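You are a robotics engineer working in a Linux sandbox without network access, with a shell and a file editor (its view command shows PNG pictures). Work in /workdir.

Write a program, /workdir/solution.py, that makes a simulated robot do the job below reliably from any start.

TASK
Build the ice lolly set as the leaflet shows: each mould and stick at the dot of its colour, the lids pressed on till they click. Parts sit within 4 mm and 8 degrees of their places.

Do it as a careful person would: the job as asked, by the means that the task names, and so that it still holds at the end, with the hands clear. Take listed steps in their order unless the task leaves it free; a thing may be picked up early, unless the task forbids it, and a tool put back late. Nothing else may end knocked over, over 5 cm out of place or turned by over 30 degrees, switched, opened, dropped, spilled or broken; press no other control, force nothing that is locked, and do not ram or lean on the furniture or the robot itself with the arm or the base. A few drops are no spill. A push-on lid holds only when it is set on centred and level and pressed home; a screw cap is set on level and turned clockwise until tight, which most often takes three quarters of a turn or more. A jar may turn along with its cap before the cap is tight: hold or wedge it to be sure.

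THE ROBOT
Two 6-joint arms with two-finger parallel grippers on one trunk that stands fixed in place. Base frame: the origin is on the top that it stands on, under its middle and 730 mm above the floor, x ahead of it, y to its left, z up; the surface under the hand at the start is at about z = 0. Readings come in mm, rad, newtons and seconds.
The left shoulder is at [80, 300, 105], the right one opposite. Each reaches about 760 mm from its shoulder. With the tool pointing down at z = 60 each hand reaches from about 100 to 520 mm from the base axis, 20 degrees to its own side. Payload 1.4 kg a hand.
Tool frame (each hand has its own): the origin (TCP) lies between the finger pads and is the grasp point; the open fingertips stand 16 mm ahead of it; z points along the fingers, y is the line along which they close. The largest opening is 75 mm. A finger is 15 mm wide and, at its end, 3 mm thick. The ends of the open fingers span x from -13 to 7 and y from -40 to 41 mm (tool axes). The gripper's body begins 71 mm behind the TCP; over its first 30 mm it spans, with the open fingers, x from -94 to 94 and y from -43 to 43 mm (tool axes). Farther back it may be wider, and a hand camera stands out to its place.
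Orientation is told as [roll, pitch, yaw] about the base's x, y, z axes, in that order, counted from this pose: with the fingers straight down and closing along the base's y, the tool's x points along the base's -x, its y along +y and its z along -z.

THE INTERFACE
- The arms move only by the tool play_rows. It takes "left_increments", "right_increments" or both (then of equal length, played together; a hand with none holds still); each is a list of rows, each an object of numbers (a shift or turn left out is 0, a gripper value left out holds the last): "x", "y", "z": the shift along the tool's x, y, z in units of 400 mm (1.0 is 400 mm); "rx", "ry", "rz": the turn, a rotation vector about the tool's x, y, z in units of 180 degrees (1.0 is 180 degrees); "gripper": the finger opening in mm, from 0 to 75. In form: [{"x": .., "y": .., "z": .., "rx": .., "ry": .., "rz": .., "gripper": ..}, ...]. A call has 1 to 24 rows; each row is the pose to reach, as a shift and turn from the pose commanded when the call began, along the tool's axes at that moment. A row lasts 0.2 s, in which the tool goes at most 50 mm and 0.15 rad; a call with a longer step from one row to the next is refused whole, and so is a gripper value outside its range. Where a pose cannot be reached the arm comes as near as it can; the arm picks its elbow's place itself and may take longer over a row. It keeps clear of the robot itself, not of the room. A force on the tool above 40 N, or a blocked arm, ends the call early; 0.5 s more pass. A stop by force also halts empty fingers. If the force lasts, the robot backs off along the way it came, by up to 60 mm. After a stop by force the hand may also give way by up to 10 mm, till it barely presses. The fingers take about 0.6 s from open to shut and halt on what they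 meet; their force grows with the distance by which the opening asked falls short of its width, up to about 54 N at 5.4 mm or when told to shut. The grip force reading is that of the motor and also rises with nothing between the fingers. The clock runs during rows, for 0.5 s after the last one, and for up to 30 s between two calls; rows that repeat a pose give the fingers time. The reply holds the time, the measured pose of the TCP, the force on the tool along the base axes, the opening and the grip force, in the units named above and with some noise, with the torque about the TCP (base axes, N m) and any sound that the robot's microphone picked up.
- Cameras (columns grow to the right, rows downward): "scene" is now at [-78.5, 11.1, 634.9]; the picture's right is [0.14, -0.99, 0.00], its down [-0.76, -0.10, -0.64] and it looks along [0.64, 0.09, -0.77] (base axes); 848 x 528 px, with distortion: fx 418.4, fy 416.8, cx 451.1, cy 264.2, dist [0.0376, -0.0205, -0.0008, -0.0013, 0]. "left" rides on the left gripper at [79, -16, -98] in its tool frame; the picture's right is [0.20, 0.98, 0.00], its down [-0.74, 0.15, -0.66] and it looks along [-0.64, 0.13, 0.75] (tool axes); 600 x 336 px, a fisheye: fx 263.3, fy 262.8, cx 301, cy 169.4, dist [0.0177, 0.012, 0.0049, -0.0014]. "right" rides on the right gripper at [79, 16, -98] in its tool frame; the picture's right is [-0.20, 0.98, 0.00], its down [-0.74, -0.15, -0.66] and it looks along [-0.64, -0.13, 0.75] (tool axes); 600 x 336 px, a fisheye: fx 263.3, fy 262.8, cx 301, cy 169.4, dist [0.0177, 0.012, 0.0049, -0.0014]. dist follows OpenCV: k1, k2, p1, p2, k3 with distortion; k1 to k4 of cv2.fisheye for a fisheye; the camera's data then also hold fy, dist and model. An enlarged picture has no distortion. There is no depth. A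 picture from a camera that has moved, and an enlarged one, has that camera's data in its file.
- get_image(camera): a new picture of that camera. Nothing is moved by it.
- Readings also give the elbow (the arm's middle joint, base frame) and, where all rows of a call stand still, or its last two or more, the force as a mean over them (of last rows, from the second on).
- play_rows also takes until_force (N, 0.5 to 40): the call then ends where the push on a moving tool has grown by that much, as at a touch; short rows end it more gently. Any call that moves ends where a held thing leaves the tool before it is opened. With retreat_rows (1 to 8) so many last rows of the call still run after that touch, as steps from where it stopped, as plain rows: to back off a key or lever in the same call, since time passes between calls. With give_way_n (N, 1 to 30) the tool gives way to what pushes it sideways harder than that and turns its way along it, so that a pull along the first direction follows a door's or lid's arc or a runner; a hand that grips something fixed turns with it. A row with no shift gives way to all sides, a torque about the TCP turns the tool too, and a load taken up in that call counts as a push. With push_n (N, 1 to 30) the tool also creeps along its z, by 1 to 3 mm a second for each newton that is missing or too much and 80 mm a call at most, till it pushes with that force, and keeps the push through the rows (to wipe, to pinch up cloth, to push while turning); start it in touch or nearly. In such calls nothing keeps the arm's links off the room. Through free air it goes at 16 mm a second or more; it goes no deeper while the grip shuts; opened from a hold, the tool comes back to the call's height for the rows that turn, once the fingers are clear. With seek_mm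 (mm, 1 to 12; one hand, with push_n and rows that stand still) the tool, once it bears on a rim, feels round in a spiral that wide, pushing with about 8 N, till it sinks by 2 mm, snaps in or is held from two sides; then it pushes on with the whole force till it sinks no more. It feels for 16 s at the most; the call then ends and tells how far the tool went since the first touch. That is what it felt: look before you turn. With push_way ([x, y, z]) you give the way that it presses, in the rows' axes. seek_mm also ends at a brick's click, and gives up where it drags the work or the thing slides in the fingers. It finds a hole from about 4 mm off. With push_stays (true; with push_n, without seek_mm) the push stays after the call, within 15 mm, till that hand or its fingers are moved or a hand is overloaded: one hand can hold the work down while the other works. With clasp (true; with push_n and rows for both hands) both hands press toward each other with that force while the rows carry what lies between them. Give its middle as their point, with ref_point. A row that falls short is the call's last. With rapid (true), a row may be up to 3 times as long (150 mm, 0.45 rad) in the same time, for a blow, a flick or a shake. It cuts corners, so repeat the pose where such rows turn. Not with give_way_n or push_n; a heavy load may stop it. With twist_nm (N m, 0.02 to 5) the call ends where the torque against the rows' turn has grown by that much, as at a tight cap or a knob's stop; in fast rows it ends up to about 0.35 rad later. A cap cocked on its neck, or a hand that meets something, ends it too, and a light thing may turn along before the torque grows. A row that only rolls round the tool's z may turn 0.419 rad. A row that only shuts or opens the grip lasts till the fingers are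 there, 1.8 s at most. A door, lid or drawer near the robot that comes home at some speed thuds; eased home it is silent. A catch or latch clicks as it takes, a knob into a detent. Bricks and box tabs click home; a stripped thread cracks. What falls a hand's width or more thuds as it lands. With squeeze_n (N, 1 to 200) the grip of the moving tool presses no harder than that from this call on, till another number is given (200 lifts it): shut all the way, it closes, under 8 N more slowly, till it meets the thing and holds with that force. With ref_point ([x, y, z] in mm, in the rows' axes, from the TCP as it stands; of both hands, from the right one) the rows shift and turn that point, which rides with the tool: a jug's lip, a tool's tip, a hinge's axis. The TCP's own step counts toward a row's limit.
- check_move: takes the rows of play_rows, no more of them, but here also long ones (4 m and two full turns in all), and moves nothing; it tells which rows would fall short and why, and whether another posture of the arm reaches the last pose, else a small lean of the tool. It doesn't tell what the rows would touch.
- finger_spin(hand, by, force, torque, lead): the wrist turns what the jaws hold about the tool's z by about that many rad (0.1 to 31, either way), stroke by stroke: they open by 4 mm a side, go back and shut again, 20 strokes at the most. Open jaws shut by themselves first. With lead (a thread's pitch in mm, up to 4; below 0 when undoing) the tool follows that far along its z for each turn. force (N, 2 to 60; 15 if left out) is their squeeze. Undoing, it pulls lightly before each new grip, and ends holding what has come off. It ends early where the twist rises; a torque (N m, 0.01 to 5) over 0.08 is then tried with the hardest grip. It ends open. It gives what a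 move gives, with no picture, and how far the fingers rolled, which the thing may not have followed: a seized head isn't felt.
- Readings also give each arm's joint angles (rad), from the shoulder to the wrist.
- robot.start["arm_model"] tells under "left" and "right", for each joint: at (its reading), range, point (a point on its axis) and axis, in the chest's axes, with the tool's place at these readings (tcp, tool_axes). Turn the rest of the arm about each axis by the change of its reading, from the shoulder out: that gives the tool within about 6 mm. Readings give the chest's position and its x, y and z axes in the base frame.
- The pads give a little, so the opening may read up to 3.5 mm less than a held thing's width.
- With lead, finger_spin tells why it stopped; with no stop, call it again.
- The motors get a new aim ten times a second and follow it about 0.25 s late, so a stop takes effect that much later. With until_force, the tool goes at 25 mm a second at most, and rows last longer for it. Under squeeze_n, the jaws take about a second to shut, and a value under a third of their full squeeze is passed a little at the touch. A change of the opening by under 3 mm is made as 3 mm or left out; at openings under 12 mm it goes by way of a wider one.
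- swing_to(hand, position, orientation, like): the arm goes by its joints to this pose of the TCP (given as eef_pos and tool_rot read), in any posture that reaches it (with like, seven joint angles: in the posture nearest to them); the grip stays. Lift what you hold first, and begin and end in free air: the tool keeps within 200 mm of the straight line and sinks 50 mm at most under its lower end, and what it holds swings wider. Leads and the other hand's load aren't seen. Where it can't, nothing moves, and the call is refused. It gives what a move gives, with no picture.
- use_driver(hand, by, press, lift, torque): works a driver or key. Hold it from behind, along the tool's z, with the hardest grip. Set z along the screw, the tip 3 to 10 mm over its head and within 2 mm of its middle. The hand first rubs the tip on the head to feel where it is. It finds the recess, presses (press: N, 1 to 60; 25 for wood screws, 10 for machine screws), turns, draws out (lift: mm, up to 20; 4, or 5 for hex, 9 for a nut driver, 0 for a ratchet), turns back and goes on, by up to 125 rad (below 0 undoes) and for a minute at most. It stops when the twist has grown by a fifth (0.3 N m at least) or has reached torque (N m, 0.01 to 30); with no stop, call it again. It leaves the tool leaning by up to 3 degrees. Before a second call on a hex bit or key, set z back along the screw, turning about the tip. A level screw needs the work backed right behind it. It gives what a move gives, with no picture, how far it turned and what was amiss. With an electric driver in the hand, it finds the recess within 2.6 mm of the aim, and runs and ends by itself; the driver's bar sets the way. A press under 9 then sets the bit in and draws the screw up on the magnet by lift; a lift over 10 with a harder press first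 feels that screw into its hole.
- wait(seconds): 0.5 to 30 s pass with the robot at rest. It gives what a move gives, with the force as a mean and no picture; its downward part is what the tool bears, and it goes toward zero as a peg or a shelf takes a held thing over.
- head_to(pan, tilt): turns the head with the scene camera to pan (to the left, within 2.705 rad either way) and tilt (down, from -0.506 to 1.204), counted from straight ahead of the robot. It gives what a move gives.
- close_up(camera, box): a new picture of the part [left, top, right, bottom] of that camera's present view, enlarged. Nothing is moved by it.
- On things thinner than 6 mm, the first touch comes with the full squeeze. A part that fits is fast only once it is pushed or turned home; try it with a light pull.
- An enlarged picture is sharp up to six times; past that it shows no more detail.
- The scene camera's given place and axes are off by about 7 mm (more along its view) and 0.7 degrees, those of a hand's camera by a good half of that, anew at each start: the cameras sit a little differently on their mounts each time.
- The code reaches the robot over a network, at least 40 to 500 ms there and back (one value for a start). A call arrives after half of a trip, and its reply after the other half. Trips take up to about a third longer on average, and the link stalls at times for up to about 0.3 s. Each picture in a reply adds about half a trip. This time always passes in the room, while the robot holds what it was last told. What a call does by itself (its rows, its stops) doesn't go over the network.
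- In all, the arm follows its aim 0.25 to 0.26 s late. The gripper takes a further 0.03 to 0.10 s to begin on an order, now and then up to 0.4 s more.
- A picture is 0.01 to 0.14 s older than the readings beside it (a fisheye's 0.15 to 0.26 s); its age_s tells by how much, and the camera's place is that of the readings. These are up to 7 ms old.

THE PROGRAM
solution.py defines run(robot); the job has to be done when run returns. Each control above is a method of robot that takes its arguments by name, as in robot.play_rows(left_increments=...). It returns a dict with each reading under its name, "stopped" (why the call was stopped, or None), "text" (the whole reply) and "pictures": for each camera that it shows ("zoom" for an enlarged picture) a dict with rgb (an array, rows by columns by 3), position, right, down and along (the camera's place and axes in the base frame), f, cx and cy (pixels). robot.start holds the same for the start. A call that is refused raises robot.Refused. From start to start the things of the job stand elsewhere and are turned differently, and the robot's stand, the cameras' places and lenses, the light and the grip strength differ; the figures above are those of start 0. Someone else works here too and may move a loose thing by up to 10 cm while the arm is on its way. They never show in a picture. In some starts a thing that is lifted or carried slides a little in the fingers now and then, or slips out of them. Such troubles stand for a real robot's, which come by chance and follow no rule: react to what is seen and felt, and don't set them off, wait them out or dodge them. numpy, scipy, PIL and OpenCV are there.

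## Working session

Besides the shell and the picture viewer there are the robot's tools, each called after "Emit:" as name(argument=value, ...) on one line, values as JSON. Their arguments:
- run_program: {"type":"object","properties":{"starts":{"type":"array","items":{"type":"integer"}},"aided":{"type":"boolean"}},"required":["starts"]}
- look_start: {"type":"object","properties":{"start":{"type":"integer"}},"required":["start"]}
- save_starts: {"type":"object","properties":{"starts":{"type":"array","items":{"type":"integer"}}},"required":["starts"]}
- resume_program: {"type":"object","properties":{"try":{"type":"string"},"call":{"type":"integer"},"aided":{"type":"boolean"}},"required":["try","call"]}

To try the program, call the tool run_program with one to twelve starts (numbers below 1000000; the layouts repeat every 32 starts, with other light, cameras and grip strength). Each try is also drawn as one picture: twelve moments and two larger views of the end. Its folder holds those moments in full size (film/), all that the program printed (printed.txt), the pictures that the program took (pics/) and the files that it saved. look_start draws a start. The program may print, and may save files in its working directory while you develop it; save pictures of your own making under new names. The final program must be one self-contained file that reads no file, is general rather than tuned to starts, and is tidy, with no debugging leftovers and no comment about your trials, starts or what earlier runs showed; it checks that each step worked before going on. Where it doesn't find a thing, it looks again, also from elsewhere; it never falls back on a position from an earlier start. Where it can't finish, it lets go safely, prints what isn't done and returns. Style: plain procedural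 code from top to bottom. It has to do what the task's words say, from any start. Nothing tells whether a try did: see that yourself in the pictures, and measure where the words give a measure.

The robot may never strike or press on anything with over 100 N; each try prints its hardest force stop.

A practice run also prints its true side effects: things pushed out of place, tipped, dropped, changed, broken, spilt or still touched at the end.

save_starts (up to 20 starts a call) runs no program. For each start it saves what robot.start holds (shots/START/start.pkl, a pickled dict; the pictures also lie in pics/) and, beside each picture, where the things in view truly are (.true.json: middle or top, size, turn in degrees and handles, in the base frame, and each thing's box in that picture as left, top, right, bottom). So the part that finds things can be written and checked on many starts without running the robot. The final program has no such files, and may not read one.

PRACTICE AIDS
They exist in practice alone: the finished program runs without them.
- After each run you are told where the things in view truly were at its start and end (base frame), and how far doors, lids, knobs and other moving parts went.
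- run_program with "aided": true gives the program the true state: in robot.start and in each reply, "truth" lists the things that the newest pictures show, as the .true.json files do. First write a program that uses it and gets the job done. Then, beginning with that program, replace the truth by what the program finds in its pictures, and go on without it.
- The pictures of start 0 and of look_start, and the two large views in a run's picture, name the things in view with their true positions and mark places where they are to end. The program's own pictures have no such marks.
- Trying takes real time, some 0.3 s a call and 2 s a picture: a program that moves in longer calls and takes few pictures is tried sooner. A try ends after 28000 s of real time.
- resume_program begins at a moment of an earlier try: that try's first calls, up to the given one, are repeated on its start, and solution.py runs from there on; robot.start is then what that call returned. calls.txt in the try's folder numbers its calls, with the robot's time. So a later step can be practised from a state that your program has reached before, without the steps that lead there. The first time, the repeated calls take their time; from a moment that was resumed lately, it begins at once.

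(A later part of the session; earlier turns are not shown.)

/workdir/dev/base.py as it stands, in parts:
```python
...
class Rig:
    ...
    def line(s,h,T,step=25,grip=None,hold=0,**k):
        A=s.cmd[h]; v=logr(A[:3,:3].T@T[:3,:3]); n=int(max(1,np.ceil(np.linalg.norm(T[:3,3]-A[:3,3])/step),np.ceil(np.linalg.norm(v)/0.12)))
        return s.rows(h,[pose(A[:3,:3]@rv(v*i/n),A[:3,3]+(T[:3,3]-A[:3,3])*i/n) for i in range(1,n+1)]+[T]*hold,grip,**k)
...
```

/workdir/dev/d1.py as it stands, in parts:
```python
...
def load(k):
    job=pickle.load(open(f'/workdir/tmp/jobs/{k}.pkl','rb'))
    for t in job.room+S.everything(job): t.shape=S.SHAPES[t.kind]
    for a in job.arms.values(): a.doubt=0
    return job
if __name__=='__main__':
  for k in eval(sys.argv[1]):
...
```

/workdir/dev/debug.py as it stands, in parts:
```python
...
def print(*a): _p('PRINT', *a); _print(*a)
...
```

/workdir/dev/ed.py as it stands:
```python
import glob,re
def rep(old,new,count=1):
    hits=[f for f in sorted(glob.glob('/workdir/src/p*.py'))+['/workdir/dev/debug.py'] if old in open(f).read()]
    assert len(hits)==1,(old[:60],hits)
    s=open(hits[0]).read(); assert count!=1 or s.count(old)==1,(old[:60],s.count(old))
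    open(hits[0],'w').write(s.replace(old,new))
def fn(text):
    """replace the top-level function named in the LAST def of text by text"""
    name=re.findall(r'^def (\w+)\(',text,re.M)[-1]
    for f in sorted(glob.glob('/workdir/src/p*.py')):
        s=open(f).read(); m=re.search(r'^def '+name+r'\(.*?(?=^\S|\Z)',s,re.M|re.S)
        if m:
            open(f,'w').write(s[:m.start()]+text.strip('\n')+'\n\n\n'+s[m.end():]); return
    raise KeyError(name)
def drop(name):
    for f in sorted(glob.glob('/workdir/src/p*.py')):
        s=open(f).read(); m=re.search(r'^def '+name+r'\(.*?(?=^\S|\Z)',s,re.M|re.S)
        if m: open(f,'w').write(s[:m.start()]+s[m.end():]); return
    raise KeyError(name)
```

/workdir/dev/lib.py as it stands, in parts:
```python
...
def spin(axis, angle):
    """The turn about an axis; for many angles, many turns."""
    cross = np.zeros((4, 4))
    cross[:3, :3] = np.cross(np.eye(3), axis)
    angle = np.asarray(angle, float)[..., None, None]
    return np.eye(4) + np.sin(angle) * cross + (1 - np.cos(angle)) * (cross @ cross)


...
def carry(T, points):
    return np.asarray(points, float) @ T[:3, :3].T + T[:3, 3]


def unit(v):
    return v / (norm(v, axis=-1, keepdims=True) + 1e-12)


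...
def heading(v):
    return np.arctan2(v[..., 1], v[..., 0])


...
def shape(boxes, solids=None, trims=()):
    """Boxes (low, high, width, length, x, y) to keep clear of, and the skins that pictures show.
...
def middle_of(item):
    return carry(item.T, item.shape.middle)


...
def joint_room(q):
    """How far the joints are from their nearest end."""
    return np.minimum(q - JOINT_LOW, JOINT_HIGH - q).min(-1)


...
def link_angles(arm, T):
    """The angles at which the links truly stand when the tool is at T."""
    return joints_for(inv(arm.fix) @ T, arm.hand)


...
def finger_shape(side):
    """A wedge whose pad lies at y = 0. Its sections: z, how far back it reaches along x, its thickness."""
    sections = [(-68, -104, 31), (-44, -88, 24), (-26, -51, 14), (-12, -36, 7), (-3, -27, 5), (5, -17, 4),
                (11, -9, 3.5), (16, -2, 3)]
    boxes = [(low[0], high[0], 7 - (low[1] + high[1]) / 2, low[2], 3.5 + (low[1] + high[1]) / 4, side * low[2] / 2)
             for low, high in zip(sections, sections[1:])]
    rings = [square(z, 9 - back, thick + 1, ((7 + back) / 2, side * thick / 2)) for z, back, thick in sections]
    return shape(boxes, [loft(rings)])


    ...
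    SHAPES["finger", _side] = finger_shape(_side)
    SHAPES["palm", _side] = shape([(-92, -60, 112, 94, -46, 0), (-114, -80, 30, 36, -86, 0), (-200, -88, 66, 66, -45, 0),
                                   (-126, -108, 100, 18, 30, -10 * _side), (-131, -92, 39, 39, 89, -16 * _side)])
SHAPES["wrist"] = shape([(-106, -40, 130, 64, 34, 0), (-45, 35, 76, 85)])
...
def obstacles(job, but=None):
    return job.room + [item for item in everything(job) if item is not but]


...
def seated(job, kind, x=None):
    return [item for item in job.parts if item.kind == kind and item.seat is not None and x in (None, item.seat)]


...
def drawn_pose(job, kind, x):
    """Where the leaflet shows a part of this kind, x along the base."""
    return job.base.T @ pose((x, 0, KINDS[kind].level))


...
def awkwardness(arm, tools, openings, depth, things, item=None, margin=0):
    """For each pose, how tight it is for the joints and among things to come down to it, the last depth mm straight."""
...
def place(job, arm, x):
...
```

View /workdir/tmp/a.png

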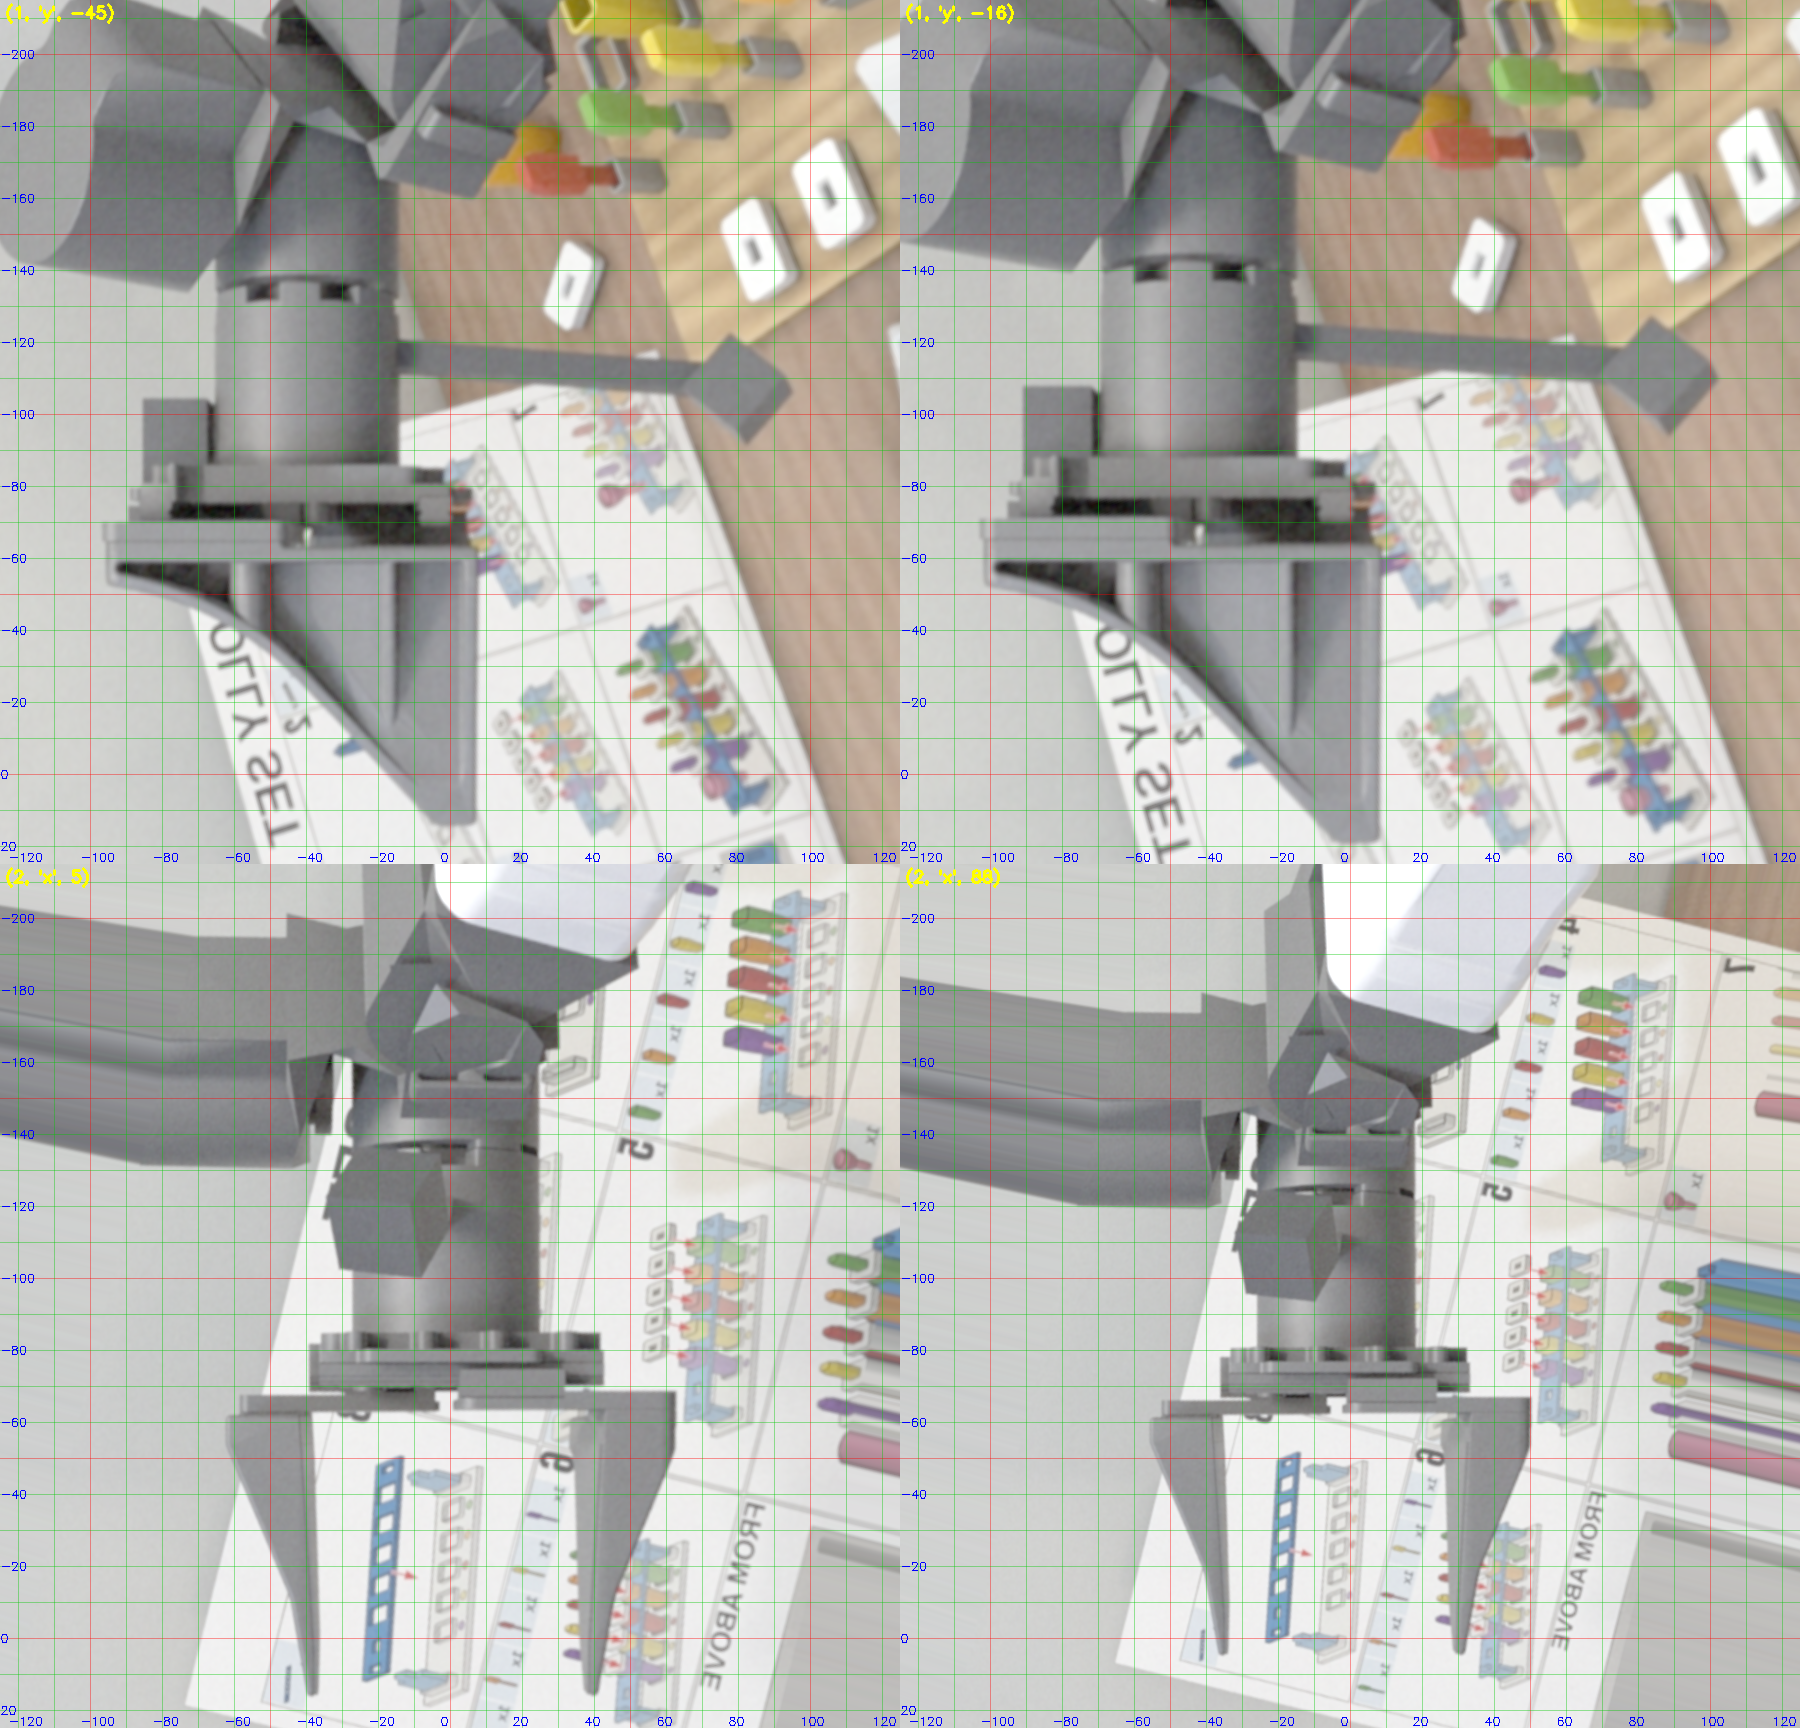

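```bash
cd /workdir/dev; cat > ch7.py <<'E'
from ed import *
rep('''    sections = [(-68, -104, 31), (-44, -88, 24), (-26, -51, 14), (-12, -36, 7), (-3, -27, 5), (5, -17, 4),
                (11, -9, 3.5), (16, -2, 3)]''','''    sections = [(-70, -96, 26), (-50, -96, 24), (-40, -66, 19), (-26, -46, 13), (-12, -31, 7), (-3, -22, 5),
                (5, -14, 4), (11, -8, 3.5), (16, -3, 3)]''')
rep('''shape([(-92, -60, 112, 94, -46, 0), (-114, -80, 30, 36, -86, 0), (-200, -88, 66, 66, -45, 0),
                                   (-126, -108, 100, 18, 30, -10 * _side), (-131, -92, 39, 39, 89, -16 * _side)])''','''shape([(-89, -63, 102, 86, -44, 0), (-109, -85, 24, 32, -82, 0), (-200, -88, 60, 60, -43, 0),
                                   (-126, -110, 100, 16, 30, -10 * _side), (-127, -95, 31, 31, 87, -17 * _side)])''')
E
python3 ch7.py; cat > d2.py <<'E'
from d1 import *
def until(job,kind):
    for t in job.parts:
        order=list(S.KINDS)
        if order.index(t.kind)<order.index(kind): 
            xs=[x for k,c,x in [(k,c,x) for k,c,x in allseats(job)] if k==t.kind and c==t.colour and not S.seated(job,k,x)]
            t.seat=xs[0]; t.T=S.drawn_pose(job,t.kind,xs[0])
def allseats(job):
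    row=list(zip(job.dots,S.SEATS))
    return [('frame','blue',x) for x in S.SOCKETS]+[('deck','blue',0)]+[('mould',c,x) for c,x in row]+[('lid','white',x) for c,x in row]+[('stick',c,x) for c,x in row]+[('filler','pink',102)]
HARD=[(1,'mould',230,486),(8,'mould',430,516),(8,'mould',285,515),(10,'mould',533,442),(14,'mould',535,440),(16,'mould',300,505),(16,'mould',520,506),(17,'mould',585,380),(18,'mould',470,438),(23,'mould',563,353),
 (2,'lid',590,294),(1,'lid',154,310),(7,'lid',224,224),(9,'lid',654,314),(27,'lid',610,277),(29,'lid',624,257),(31,'lid',476,240)]
def case(k,kind,x,y):
    job=load(k); until(job,kind)
    item=min((t for t in job.parts if t.kind==kind),key=lambda t:np.hypot(*(S.middle_of(t)[:2]-(x,y))))
    job.parts=[t for t in job.parts if t is item or t.kind!=kind or (kind=='mould' and t.T[2,2]<0.5)]
    return job,item
if __name__=='__main__':
  rng=np.random.default_rng(0); D=S.DEG
  for h in HARD:
    job,item=case(*h); print(h)
    for hand in ('left','right'):
      arm=job.arms[hand]; n=40000
      if item.kind=='mould':
        z=rng.uniform(8,68,n); w=np.interp(z,(0,44),(33,40)); line=np.tile(S.Y,(n,1))*rng.choice([-1,1],n)[:,None]; place=np.c_[z*0,z*0,z]
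      else:
        l=rng.integers(2,size=n); w=np.array([28,48])[l]; line=np.eye(3)[l]*rng.choice([-1,1],n)[:,None]; place=np.eye(3)[1-l]*(rng.uniform(-1,1,n)*np.array([14,5])[l])[:,None]+(0,0,10.5)
      y=line@item.T[:3,:3].T; zz=S.unit(-S.Z+y*y[:,2:]); T=np.tile(np.eye(4),(n,1,1)); T[:,:3,:3]=np.stack([np.cross(y,zz),y,zz],2); T[:,:3,3]=S.carry(item.T,place)
      pitch,sx,sz,depth=rng.uniform((-70*D,-35*D,-45*D,2),(70*D,35*D,45*D,13),(n,4)).T
      sh=np.tile(np.eye(4),(n,1,1)); sh[:,0,3]=2; sh[:,2,3]=-depth
      small=rng.choice([0,0.5,1],(2,n)); sx=sx*small[0]; sz=sz*small[1]
      T=T@S.spin(S.Z,sz)@S.spin(S.X,sx)@S.spin(S.Y,pitch)@sh
      skew=np.arccos(np.clip(np.abs((T[:,:3,1]*y).sum(1)),0,1))
      op=np.minimum(np.round((w/np.cos(skew)+20*np.tan(skew)+12)/5)*5,75)
      ok=np.flatnonzero(S.joint_room(S.link_angles(arm,T))>0.04)
      c=S.awkwardness(arm,T[ok],op[ok],18,S.obstacles(job,item),item) if len(ok) else np.zeros(0)
      f=np.isfinite(c); ok,c=ok[f],c[f]
      s=''
      for lim in (1,15,25,35,45):
        m=skew[ok]<lim*D
        if m.any(): k=ok[m][c[m].argmin()]; s+=f' | <{lim}: n{m.sum()} c{c[m].min():.1f} p{pitch[k]/D:.0f} x{sx[k]/D:.0f} z{sz[k]/D:.0f} d{depth[k]:.0f} at{np.abs(place[k]).max():.0f} w{w[k]:.0f}'
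      if s or hand=='left': print('   ',hand,s,flush=True)
E
time python3 d2.py
```

```text
(1, 'mould', 230, 486)
    left  | <15: n29 c1.2 p23 x0 z-14 d12 at37 w39 | <25: n47 c1.2 p23 x0 z-14 d12 at37 w39 | <35: n52 c1.2 p23 x0 z-14 d12 at37 w39 | <45: n53 c1.2 p23 x0 z-14 d12 at37 w39
(8, 'mould', 430, 516)
    left  | <15: n12 c1.6 p-37 x-0 z10 d13 at31 w38 | <25: n13 c1.6 p-37 x-0 z10 d13 at31 w38 | <35: n13 c1.6 p-37 x-0 z10 d13 at31 w38 | <45: n13 c1.6 p-37 x-0 z10 d13 at31 w38
(8, 'mould', 285, 515)
    left  | <15: n9 c1.7 p-40 x0 z-13 d13 at39 w39 | <25: n12 c1.7 p-40 x0 z-13 d13 at39 w39 | <35: n12 c1.7 p-40 x0 z-13 d13 at39 w39 | <45: n12 c1.7 p-40 x0 z-13 d13 at39 w39
(10, 'mould', 533, 442)
    left  | <1: n11 c2.8 p24 x1 z0 d11 at19 w36 | <15: n39 c1.5 p-46 x0 z-15 d13 at48 w40 | <25: n79 c1.5 p-46 x0 z-15 d13 at48 w40 | <35: n88 c1.5 p-46 x0 z-15 d13 at48 w40 | <45: n90 c1.5 p-46 x0 z-15 d13 at48 w40
(14, 'mould', 535, 440)
    left  | <15: n36 c1.4 p24 x0 z-14 d12 at37 w39 | <25: n88 c1.4 p24 x0 z-14 d12 at37 w39 | <35: n117 c1.4 p24 x0 z-14 d12 at37 w39 | <45: n122 c1.4 p24 x0 z-14 d12 at37 w39
(16, 'mould', 300, 505)
    left  | <1: n96 c1.4 p-20 x-0 z-0 d13 at11 w35 | <15: n125 c1.4 p-20 x-0 z-0 d13 at11 w35 | <25: n142 c1.4 p-20 x-0 z-0 d13 at11 w35 | <35: n143 c1.4 p-20 x-0 z-0 d13 at11 w35 | <45: n144 c1.4 p-20 x-0 z-0 d13 at11 w35
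(16, 'mould', 520, 506)
    left  | <15: n33 c1.5 p-25 x-5 z-0 d13 at64 w40 | <25: n34 c1.5 p-25 x-5 z-0 d13 at64 w40 | <35: n34 c1.5 p-25 x-5 z-0 d13 at64 w40 | <45: n34 c1.5 p-25 x-5 z-0 d13 at64 w40
(17, 'mould', 585, 380)
    left  | <15: n59 c1.0 p-25 x0 z-13 d12 at63 w40 | <25: n180 c0.9 p-33 x-0 z22 d13 at63 w40 | <35: n220 c0.8 p-21 x-0 z26 d13 at61 w40 | <45: n240 c0.8 p-21 x-0 z26 d13 at61 w40
(18, 'mould', 470, 438)
    left  | <1: n7 c1.6 p25 x0 z-0 d11 at40 w39 | <15: n47 c1.2 p23 x0 z-13 d11 at41 w39 | <25: n54 c1.2 p23 x0 z-13 d11 at41 w39 | <35: n57 c1.2 p23 x0 z-13 d11 at41 w39 | <45: n58 c1.2 p23 x0 z-13 d11 at41 w39
(23, 'mould', 563, 353)
    left  | <1: n27 c1.3 p-13 x0 z-0 d12 at37 w39 | <15: n77 c0.9 p-15 x0 z11 d13 at51 w40 | <25: n171 c0.8 p-27 x0 z22 d13 at60 w40 | <35: n211 c0.8 p-27 x0 z22 d13 at60 w40 | <45: n249 c0.8 p-27 x0 z22 d13 at60 w40
(2, 'lid', 590, 294)
    left  | <1: n74 c1.3 p-17 x0 z-0 d12 at10 w48 | <15: n174 c1.1 p-30 x0 z11 d13 at10 w48 | <25: n239 c1.1 p-30 x0 z11 d13 at10 w48 | <35: n265 c1.1 p-30 x0 z11 d13 at10 w48 | <45: n319 c1.1 p-20 x0 z37 d13 at10 w28
(1, 'lid', 154, 310)
    left  | <1: n28 c1.5 p30 x-0 z0 d12 at10 w48 | <15: n48 c1.4 p28 x0 z15 d12 at10 w48 | <25: n82 c1.4 p28 x0 z15 d12 at10 w48 | <35: n83 c1.4 p28 x0 z15 d12 at10 w48 | <45: n83 c1.4 p28 x0 z15 d12 at10 w48
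(7, 'lid', 224, 224)
    left  | <1: n3 c2.7 p34 x0 z-0 d12 at10 w48 | <15: n151 c1.1 p5 x-9 z-0 d13 at10 w48 | <25: n231 c1.1 p5 x-9 z-0 d13 at10 w48 | <35: n295 c1.1 p5 x-9 z-0 d13 at10 w48 | <45: n318 c1.1 p5 x-9 z-0 d13 at10 w48
    right  | <15: n8 c1.3 p5 x11 z0 d13 at10 w48 | <25: n38 c1.1 p-35 x0 z-24 d13 at10 w48 | <35: n53 c1.1 p-35 x0 z-24 d13 at10 w48 | <45: n60 c1.1 p-35 x0 z-24 d13 at10 w48
(9, 'lid', 654, 314)
    left  | <15: n13 c1.6 p-41 x0 z14 d13 at10 w28 | <25: n20 c1.6 p-41 x0 z14 d13 at10 w28 | <35: n22 c1.6 p-41 x0 z14 d13 at10 w28 | <45: n22 c1.6 p-41 x0 z14 d13 at10 w28
(27, 'lid', 610, 277)
    left  | <1: n26 c1.4 p-37 x0 z-0 d12 at13 w28 | <15: n41 c1.4 p-37 x0 z-0 d12 at13 w28 | <25: n49 c1.2 p-37 x-0 z15 d13 at10 w28 | <35: n64 c1.2 p-37 x-0 z15 d13 at10 w28 | <45: n72 c1.1 p21 x-0 z39 d12 at12 w28
(29, 'lid', 624, 257)
    left  | <1: n37 c1.8 p-43 x0 z-1 d12 at13 w28 | <15: n65 c1.4 p-33 x0 z-6 d12 at10 w28 | <25: n68 c1.4 p-33 x0 z-6 d12 at10 w28 | <35: n83 c1.4 p-33 x0 z-6 d12 at10 w28 | <45: n92 c1.4 p-33 x0 z-6 d12 at10 w28
(31, 'lid', 476, 240)
    left  | <15: n11 c1.4 p-20 x-0 z14 d10 at10 w48 | <25: n39 c1.0 p-21 x-0 z21 d12 at10 w48 | <35: n49 c1.0 p-21 x-0 z21 d12 at10 w48 | <45: n54 c1.0 p-21 x-0 z21 d12 at10 w48
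real	0m42.068s
user	1m18.958s
sys	0m0.594s
```

```bash
cd /workdir/dev; ls ../shots | head -40 | tr '\n' ' '; ls ../shots/1 ../shots/1/pics; python3 -c "
import json;d=json.load(open('/workdir/shots/1/pics/000_scene.true.json'));print(str(d)[:900])"
```

```text
0 1 10 11 12 13 14 15 16 17 18 19 2 20 21 22 23 24 25 26 27 28 29 3 30 31 4 5 6 7 8 9 ../shots/1:
pics
start.pkl

../shots/1/pics:
000_left.json
000_left.png
000_left.true.json
000_right.json
000_right.png
000_right.true.json
000_scene.json
000_scene.png
000_scene.true.json
{'time_s': 0.0, 'things': [{'name': 'lolly stand base', 'centre': [331.0, 42.0, 13.0], 'size': [296.0, 90.0, 26.0], 'yaw': -79.0, 'tilt': 0, 'foot_top_z': [0.0, 26.0], 'box': [351, 194, 502, 256]}, {'name': 'end frame', 'centre': [370.0, -266.0, 43.0], 'size': [8.0, 56.0, 68.0], 'yaw': 0.0, 'tilt': 0, 'foot_top_z': [9.0, 77.0], 'box': [561, 183, 596, 206]}, {'name': 'end frame', 'centre': [435.0, -266.0, 43.0], 'size': [8.0, 56.0, 68.0], 'yaw': 0.0, 'tilt': 0, 'foot_top_z': [9.0, 77.0], 'box': [556, 158, 589, 181]}, {'name': 'mould deck', 'centre': [340.0, -170.0, 24.0], 'size': [286.0, 56.0, 6.0], 'yaw': 0.0, 'tilt': 0, 'foot_top_z': [21.0, 27.0], 'box': [510, 160, 556, 278]}, {'name': 'lolly mould', 'centre': [360.0, 466.0, 38.0], 'size': [22.0, 40.0, 75.0], 'yaw': -90.0, 'tilt': 0, 'foot_top_z': [0.0, 75.0]}, {'name': 'lolly stick', 'centre': [393.0, 344.0, 58.0], 'size': [10.0, 24.0,
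```

```bash
cd /workdir/dev; cat > d3.py <<'E'
from d1 import *
NAMES={'lolly stand base':'base','end frame':'frame','mould deck':'deck','lolly mould':'mould','lolly stick':'stick','lolly filler':'filler','drip lid':'lid'}
def truth(k):
    out=[]
    for c in('scene','left','right'):
        for t in json.load(open(f'/workdir/shots/{k}/pics/000_{c}.true.json'))['things']:
            if t['name'] in NAMES and not any(o[0]==NAMES[t['name']] and np.allclose(o[1],t['centre']) for o in out): out.append((NAMES[t['name']],np.array(t['centre']),t))
    return out
if __name__=='__main__':
  for k in range(32):
    job=load(k); tr=truth(k); b=[t for t in tr if t[0]=='base'][0]
    eb=S.middle_of(job.base)-b[1]; yaw=(np.degrees(S.heading(job.base.T[:3,0]))-b[2]['yaw']+90)%180-90
    E={}
    for kind,c,t in tr:
        if kind=='base': continue
        m=min((S.middle_of(p)-c for p in job.parts if p.kind==kind),key=np.linalg.norm); E.setdefault(kind,[]).append(m-eb)
    walls=[(round(np.degrees(S.heading(w.T[:3,0])),1),round((w.T[:3,3]-(350,0,0))@w.T[:3,0])) for w in job.room if w.kind=='wall']
    print(k,'base',eb[:2],f'{yaw:.1f}','rel: stick',np.mean(E['stick'],0)[:2],'mould',np.mean(E['mould'],0)[:2],f"max {np.linalg.norm(E['mould'],axis=1).max():.0f}",'frame',np.mean(E['frame'],0)[:2],walls)
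E
python3 d3.py
```

```text
0 base [-11.7   4.8] 0.5 rel: stick [-2.3  0. ] mould [-3.1  0.4] max 4 frame [3.3 0.5] [(np.float64(0.5), 347), (np.float64(90.2), 552), (np.float64(-50.3), 736)]
1 base [ 0.  -2.1] 0.6 rel: stick [-1.7  0.1] mould [-1.9  0.4] max 3 frame [1.8 0.4] [(np.float64(0.5), 359), (np.float64(90.5), 544), (np.float64(-91.8), 767)]
2 base [4.7 4.7] -0.2 rel: stick [ 1.3 -4.8] mould [ 1.6 -5. ] max 6 frame [ 3.2 -4.5] [(np.float64(0.2), 415), (np.float64(90.2), 496)]
3 base [-0.   3.1] 0.6 rel: stick [-4.8 -1.5] mould [-5.7 -1.8] max 7 frame [3.2 0.1] [(np.float64(0.8), 409), (np.float64(90.2), 497)]
4 base [4.1 4.7] -0.4 rel: stick [-0.3 -0. ] mould [0.2 0.4] max 1 frame [1.4 0. ] [(np.float64(0.0), 413), (np.float64(90.2), 501), (np.float64(-90.8), 811)]
5 base [5.  0.5] -0.2 rel: stick [-0.6  2.9] mould [-0.3  3.2] max 4 frame [-2.1  3.3] [(np.float64(-0.2), 412), (np.float64(89.8), 501), (np.float64(-91.5), 808)]
6 base [-3.5 -1.6] 0.5 rel: stick [-2.8  1.2] mould [-2.9  0.9] max 4 frame [-0.4  2.1] [(np.float64(0.2), 354), (np.float64(90.2), 546), (np.float64(-91.0), 766)]
7 base [-6.2 -1.8] 0.5 rel: stick [-0.2 -0.8] mould [ 0.2 -0.2] max 1 frame [ 1.4 -0.6] [(np.float64(0.2), 404), (np.float64(90.2), 495)]
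8 base [4.2 6.1] 0.4 rel: stick [-2.7  0. ] mould [-3.5  0.7] max 5 frame [2.5 0.5] [(np.float64(0.5), 364), (np.float64(90.2), 554), (np.float64(-90.5), 759)]
9 base [ 3.2 -4.2] -0.6 rel: stick [1.8 2.7] mould [3. 3.] max 5 frame [-3.8  3.9] [(np.float64(-0.8), 409), (np.float64(89.5), 546), (np.float64(-92.0), 759)]
10 base [ 4.1 -5.8] -0.9 rel: stick [-0.7 -2.6] mould [ 0.7 -2.9] max 5 frame [-5.1 -2.2] [(np.float64(-0.5), 409), (np.float64(89.2), 488)]
11 base [ 2.6 -1.4] -0.4 rel: stick [ 2.4 -1.8] mould [ 3.6 -1.4] max 4 frame [-2.  -2.4] [(np.float64(-0.5), 412), (np.float64(89.8), 494), (np.float64(-92.2), 815)]
12 base [-2.2 -1.5] -0.7 rel: stick [ 3.3 -0.3] mould [ 4.7 -0. ] max 5 frame [-3.  -0.8] [(np.float64(-0.5), 407), (np.float64(89.2), 495), (np.float64(-91.5), 819)]
13 base [-3.8  7.2] -0.1 rel: stick [3.9 2.4] mould [4.3 3.2] max 6 frame [5.8 1.8] [(np.float64(0.2), 411), (np.float64(90.0), 507)]
14 base [5.  2.2] 0.2 rel: stick [-2.4 -0.5] mould [-2.4 -0.4] max 3 frame [ 1.6 -0.9] [(np.float64(0.5), 413), (np.float64(90.2), 498)]
15 base [8.9 1.7] -0.3 rel: stick [1.5 0.4] mould [2.5 1. ] max 3 frame [-1.3  0. ] [(np.float64(-0.5), 419), (np.float64(90.0), 500)]
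16 base [-2.1  8.6] 0.9 rel: stick [-4.7  0.2] mould [-6.   0.5] max 8 frame [5.3 1.1] [(np.float64(1.0), 358), (np.float64(90.8), 556), (np.float64(-89.8), 758)]
17 base [-7.1 -0.3] -0.1 rel: stick [ 2.2 -0.2] mould [ 3.4 -0. ] max 4 frame [-2.5 -0.6] [(np.float64(-0.5), 401), (np.float64(89.8), 497)]
18 base [ 8.8 -2.1] -0.2 rel: stick [1.9 0.2] mould [2.7 0.7] max 3 frame [-1.9  0.3] [(np.float64(-0.2), 418), (np.float64(90.0), 495), (np.float64(-91.8), 816)]
19 base [-0.5  8.5] 1.0 rel: stick [-4.3 -0.3] mould [-3.6  1.3] max 14 frame [6.1 0.7] [(np.float64(1.0), 408), (np.float64(91.2), 503), (np.float64(-90.8), 806)]
20 base [-1.5 -7.6] -1.0 rel: stick [5.7 1.6] mould [8.1 2. ] max 9 frame [-3.8  1.3] [(np.float64(-0.8), 411), (np.float64(89.5), 492)]
21 base [ 1.  -0.1] -0.4 rel: stick [ 2.  -0.5] mould [ 3.  -0.3] max 4 frame [-2.3 -0.8] [(np.float64(0.8), 400), (np.float64(89.2), 547), (np.float64(0.2), 414)]
22 base [ 4.7 -4.2] 0.9 rel: stick [-8.8 -2.3] mould [-9.8 -1.9] max 11 frame [ 4.4 -5.7] [(np.float64(0.5), 358), (np.float64(90.5), 540), (np.float64(-90.8), 772)]
23 base [-4.3 -5.6] -0.3 rel: stick [ 0.7 -0.2] mould [1.6 0.1] max 2 frame [-1.  -0.5] [(np.float64(0.0), 403), (np.float64(89.5), 491), (np.float64(-90.8), 824)]
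24 base [ 6.6 -1.4] -0.3 rel: stick [-0.   0.1] mould [0.9 0.6] max 2 frame [-0.7  0.2] [(np.float64(0.0), 415), (np.float64(89.8), 496)]
25 base [0.9 3.5] -0.1 rel: stick [-1.2 -0.5] mould [-1.1 -0.5] max 2 frame [ 2.2 -1.1] [(np.float64(0.8), 413), (np.float64(90.2), 499), (np.float64(-90.5), 819)]
26 base [11.8  5.7] -0.1 rel: stick [-6.3  8.1] mould [-6.5  8.5] max 11 frame [-2.8  8.7] [(np.float64(0.5), 416), (np.float64(90.2), 511), (np.float64(-90.2), 802)]
27 base [-4.9  9.5] 0.3 rel: stick [-2.6 -0.4] mould [-0.9  3.3] max 25 frame [ 2.1 -0.1] [(np.float64(0.5), 403), (np.float64(90.2), 506)]
28 base [4.6 3.7] 0.4 rel: stick [-2.8  2.4] mould [-1.   4.2] max 14 frame [-1.   1.8] [(np.float64(0.5), 413), (np.float64(90.2), 503)]
29 base [ -6.  -14.9] -0.1 rel: stick [-5.3  6.4] mould [-4.   6.5] max 9 frame [-8.   7.8] [(np.float64(-0.2), 396), (np.float64(89.8), 487)]
30 base [7.6 7.3] 1.2 rel: stick [-6.4  5.1] mould [-8.   5.6] max 12 frame [2.9 7. ] [(np.float64(0.8), 415), (np.float64(90.8), 509)]
31 base [-1.2 -0.8] 0.3 rel: stick [0.2 1.2] mould [0.9 1.4] max 2 frame [ 7.1 -2.8] [(np.float64(-0.2), 358), (np.float64(90.2), 547), (np.float64(-90.5), 769)]
```

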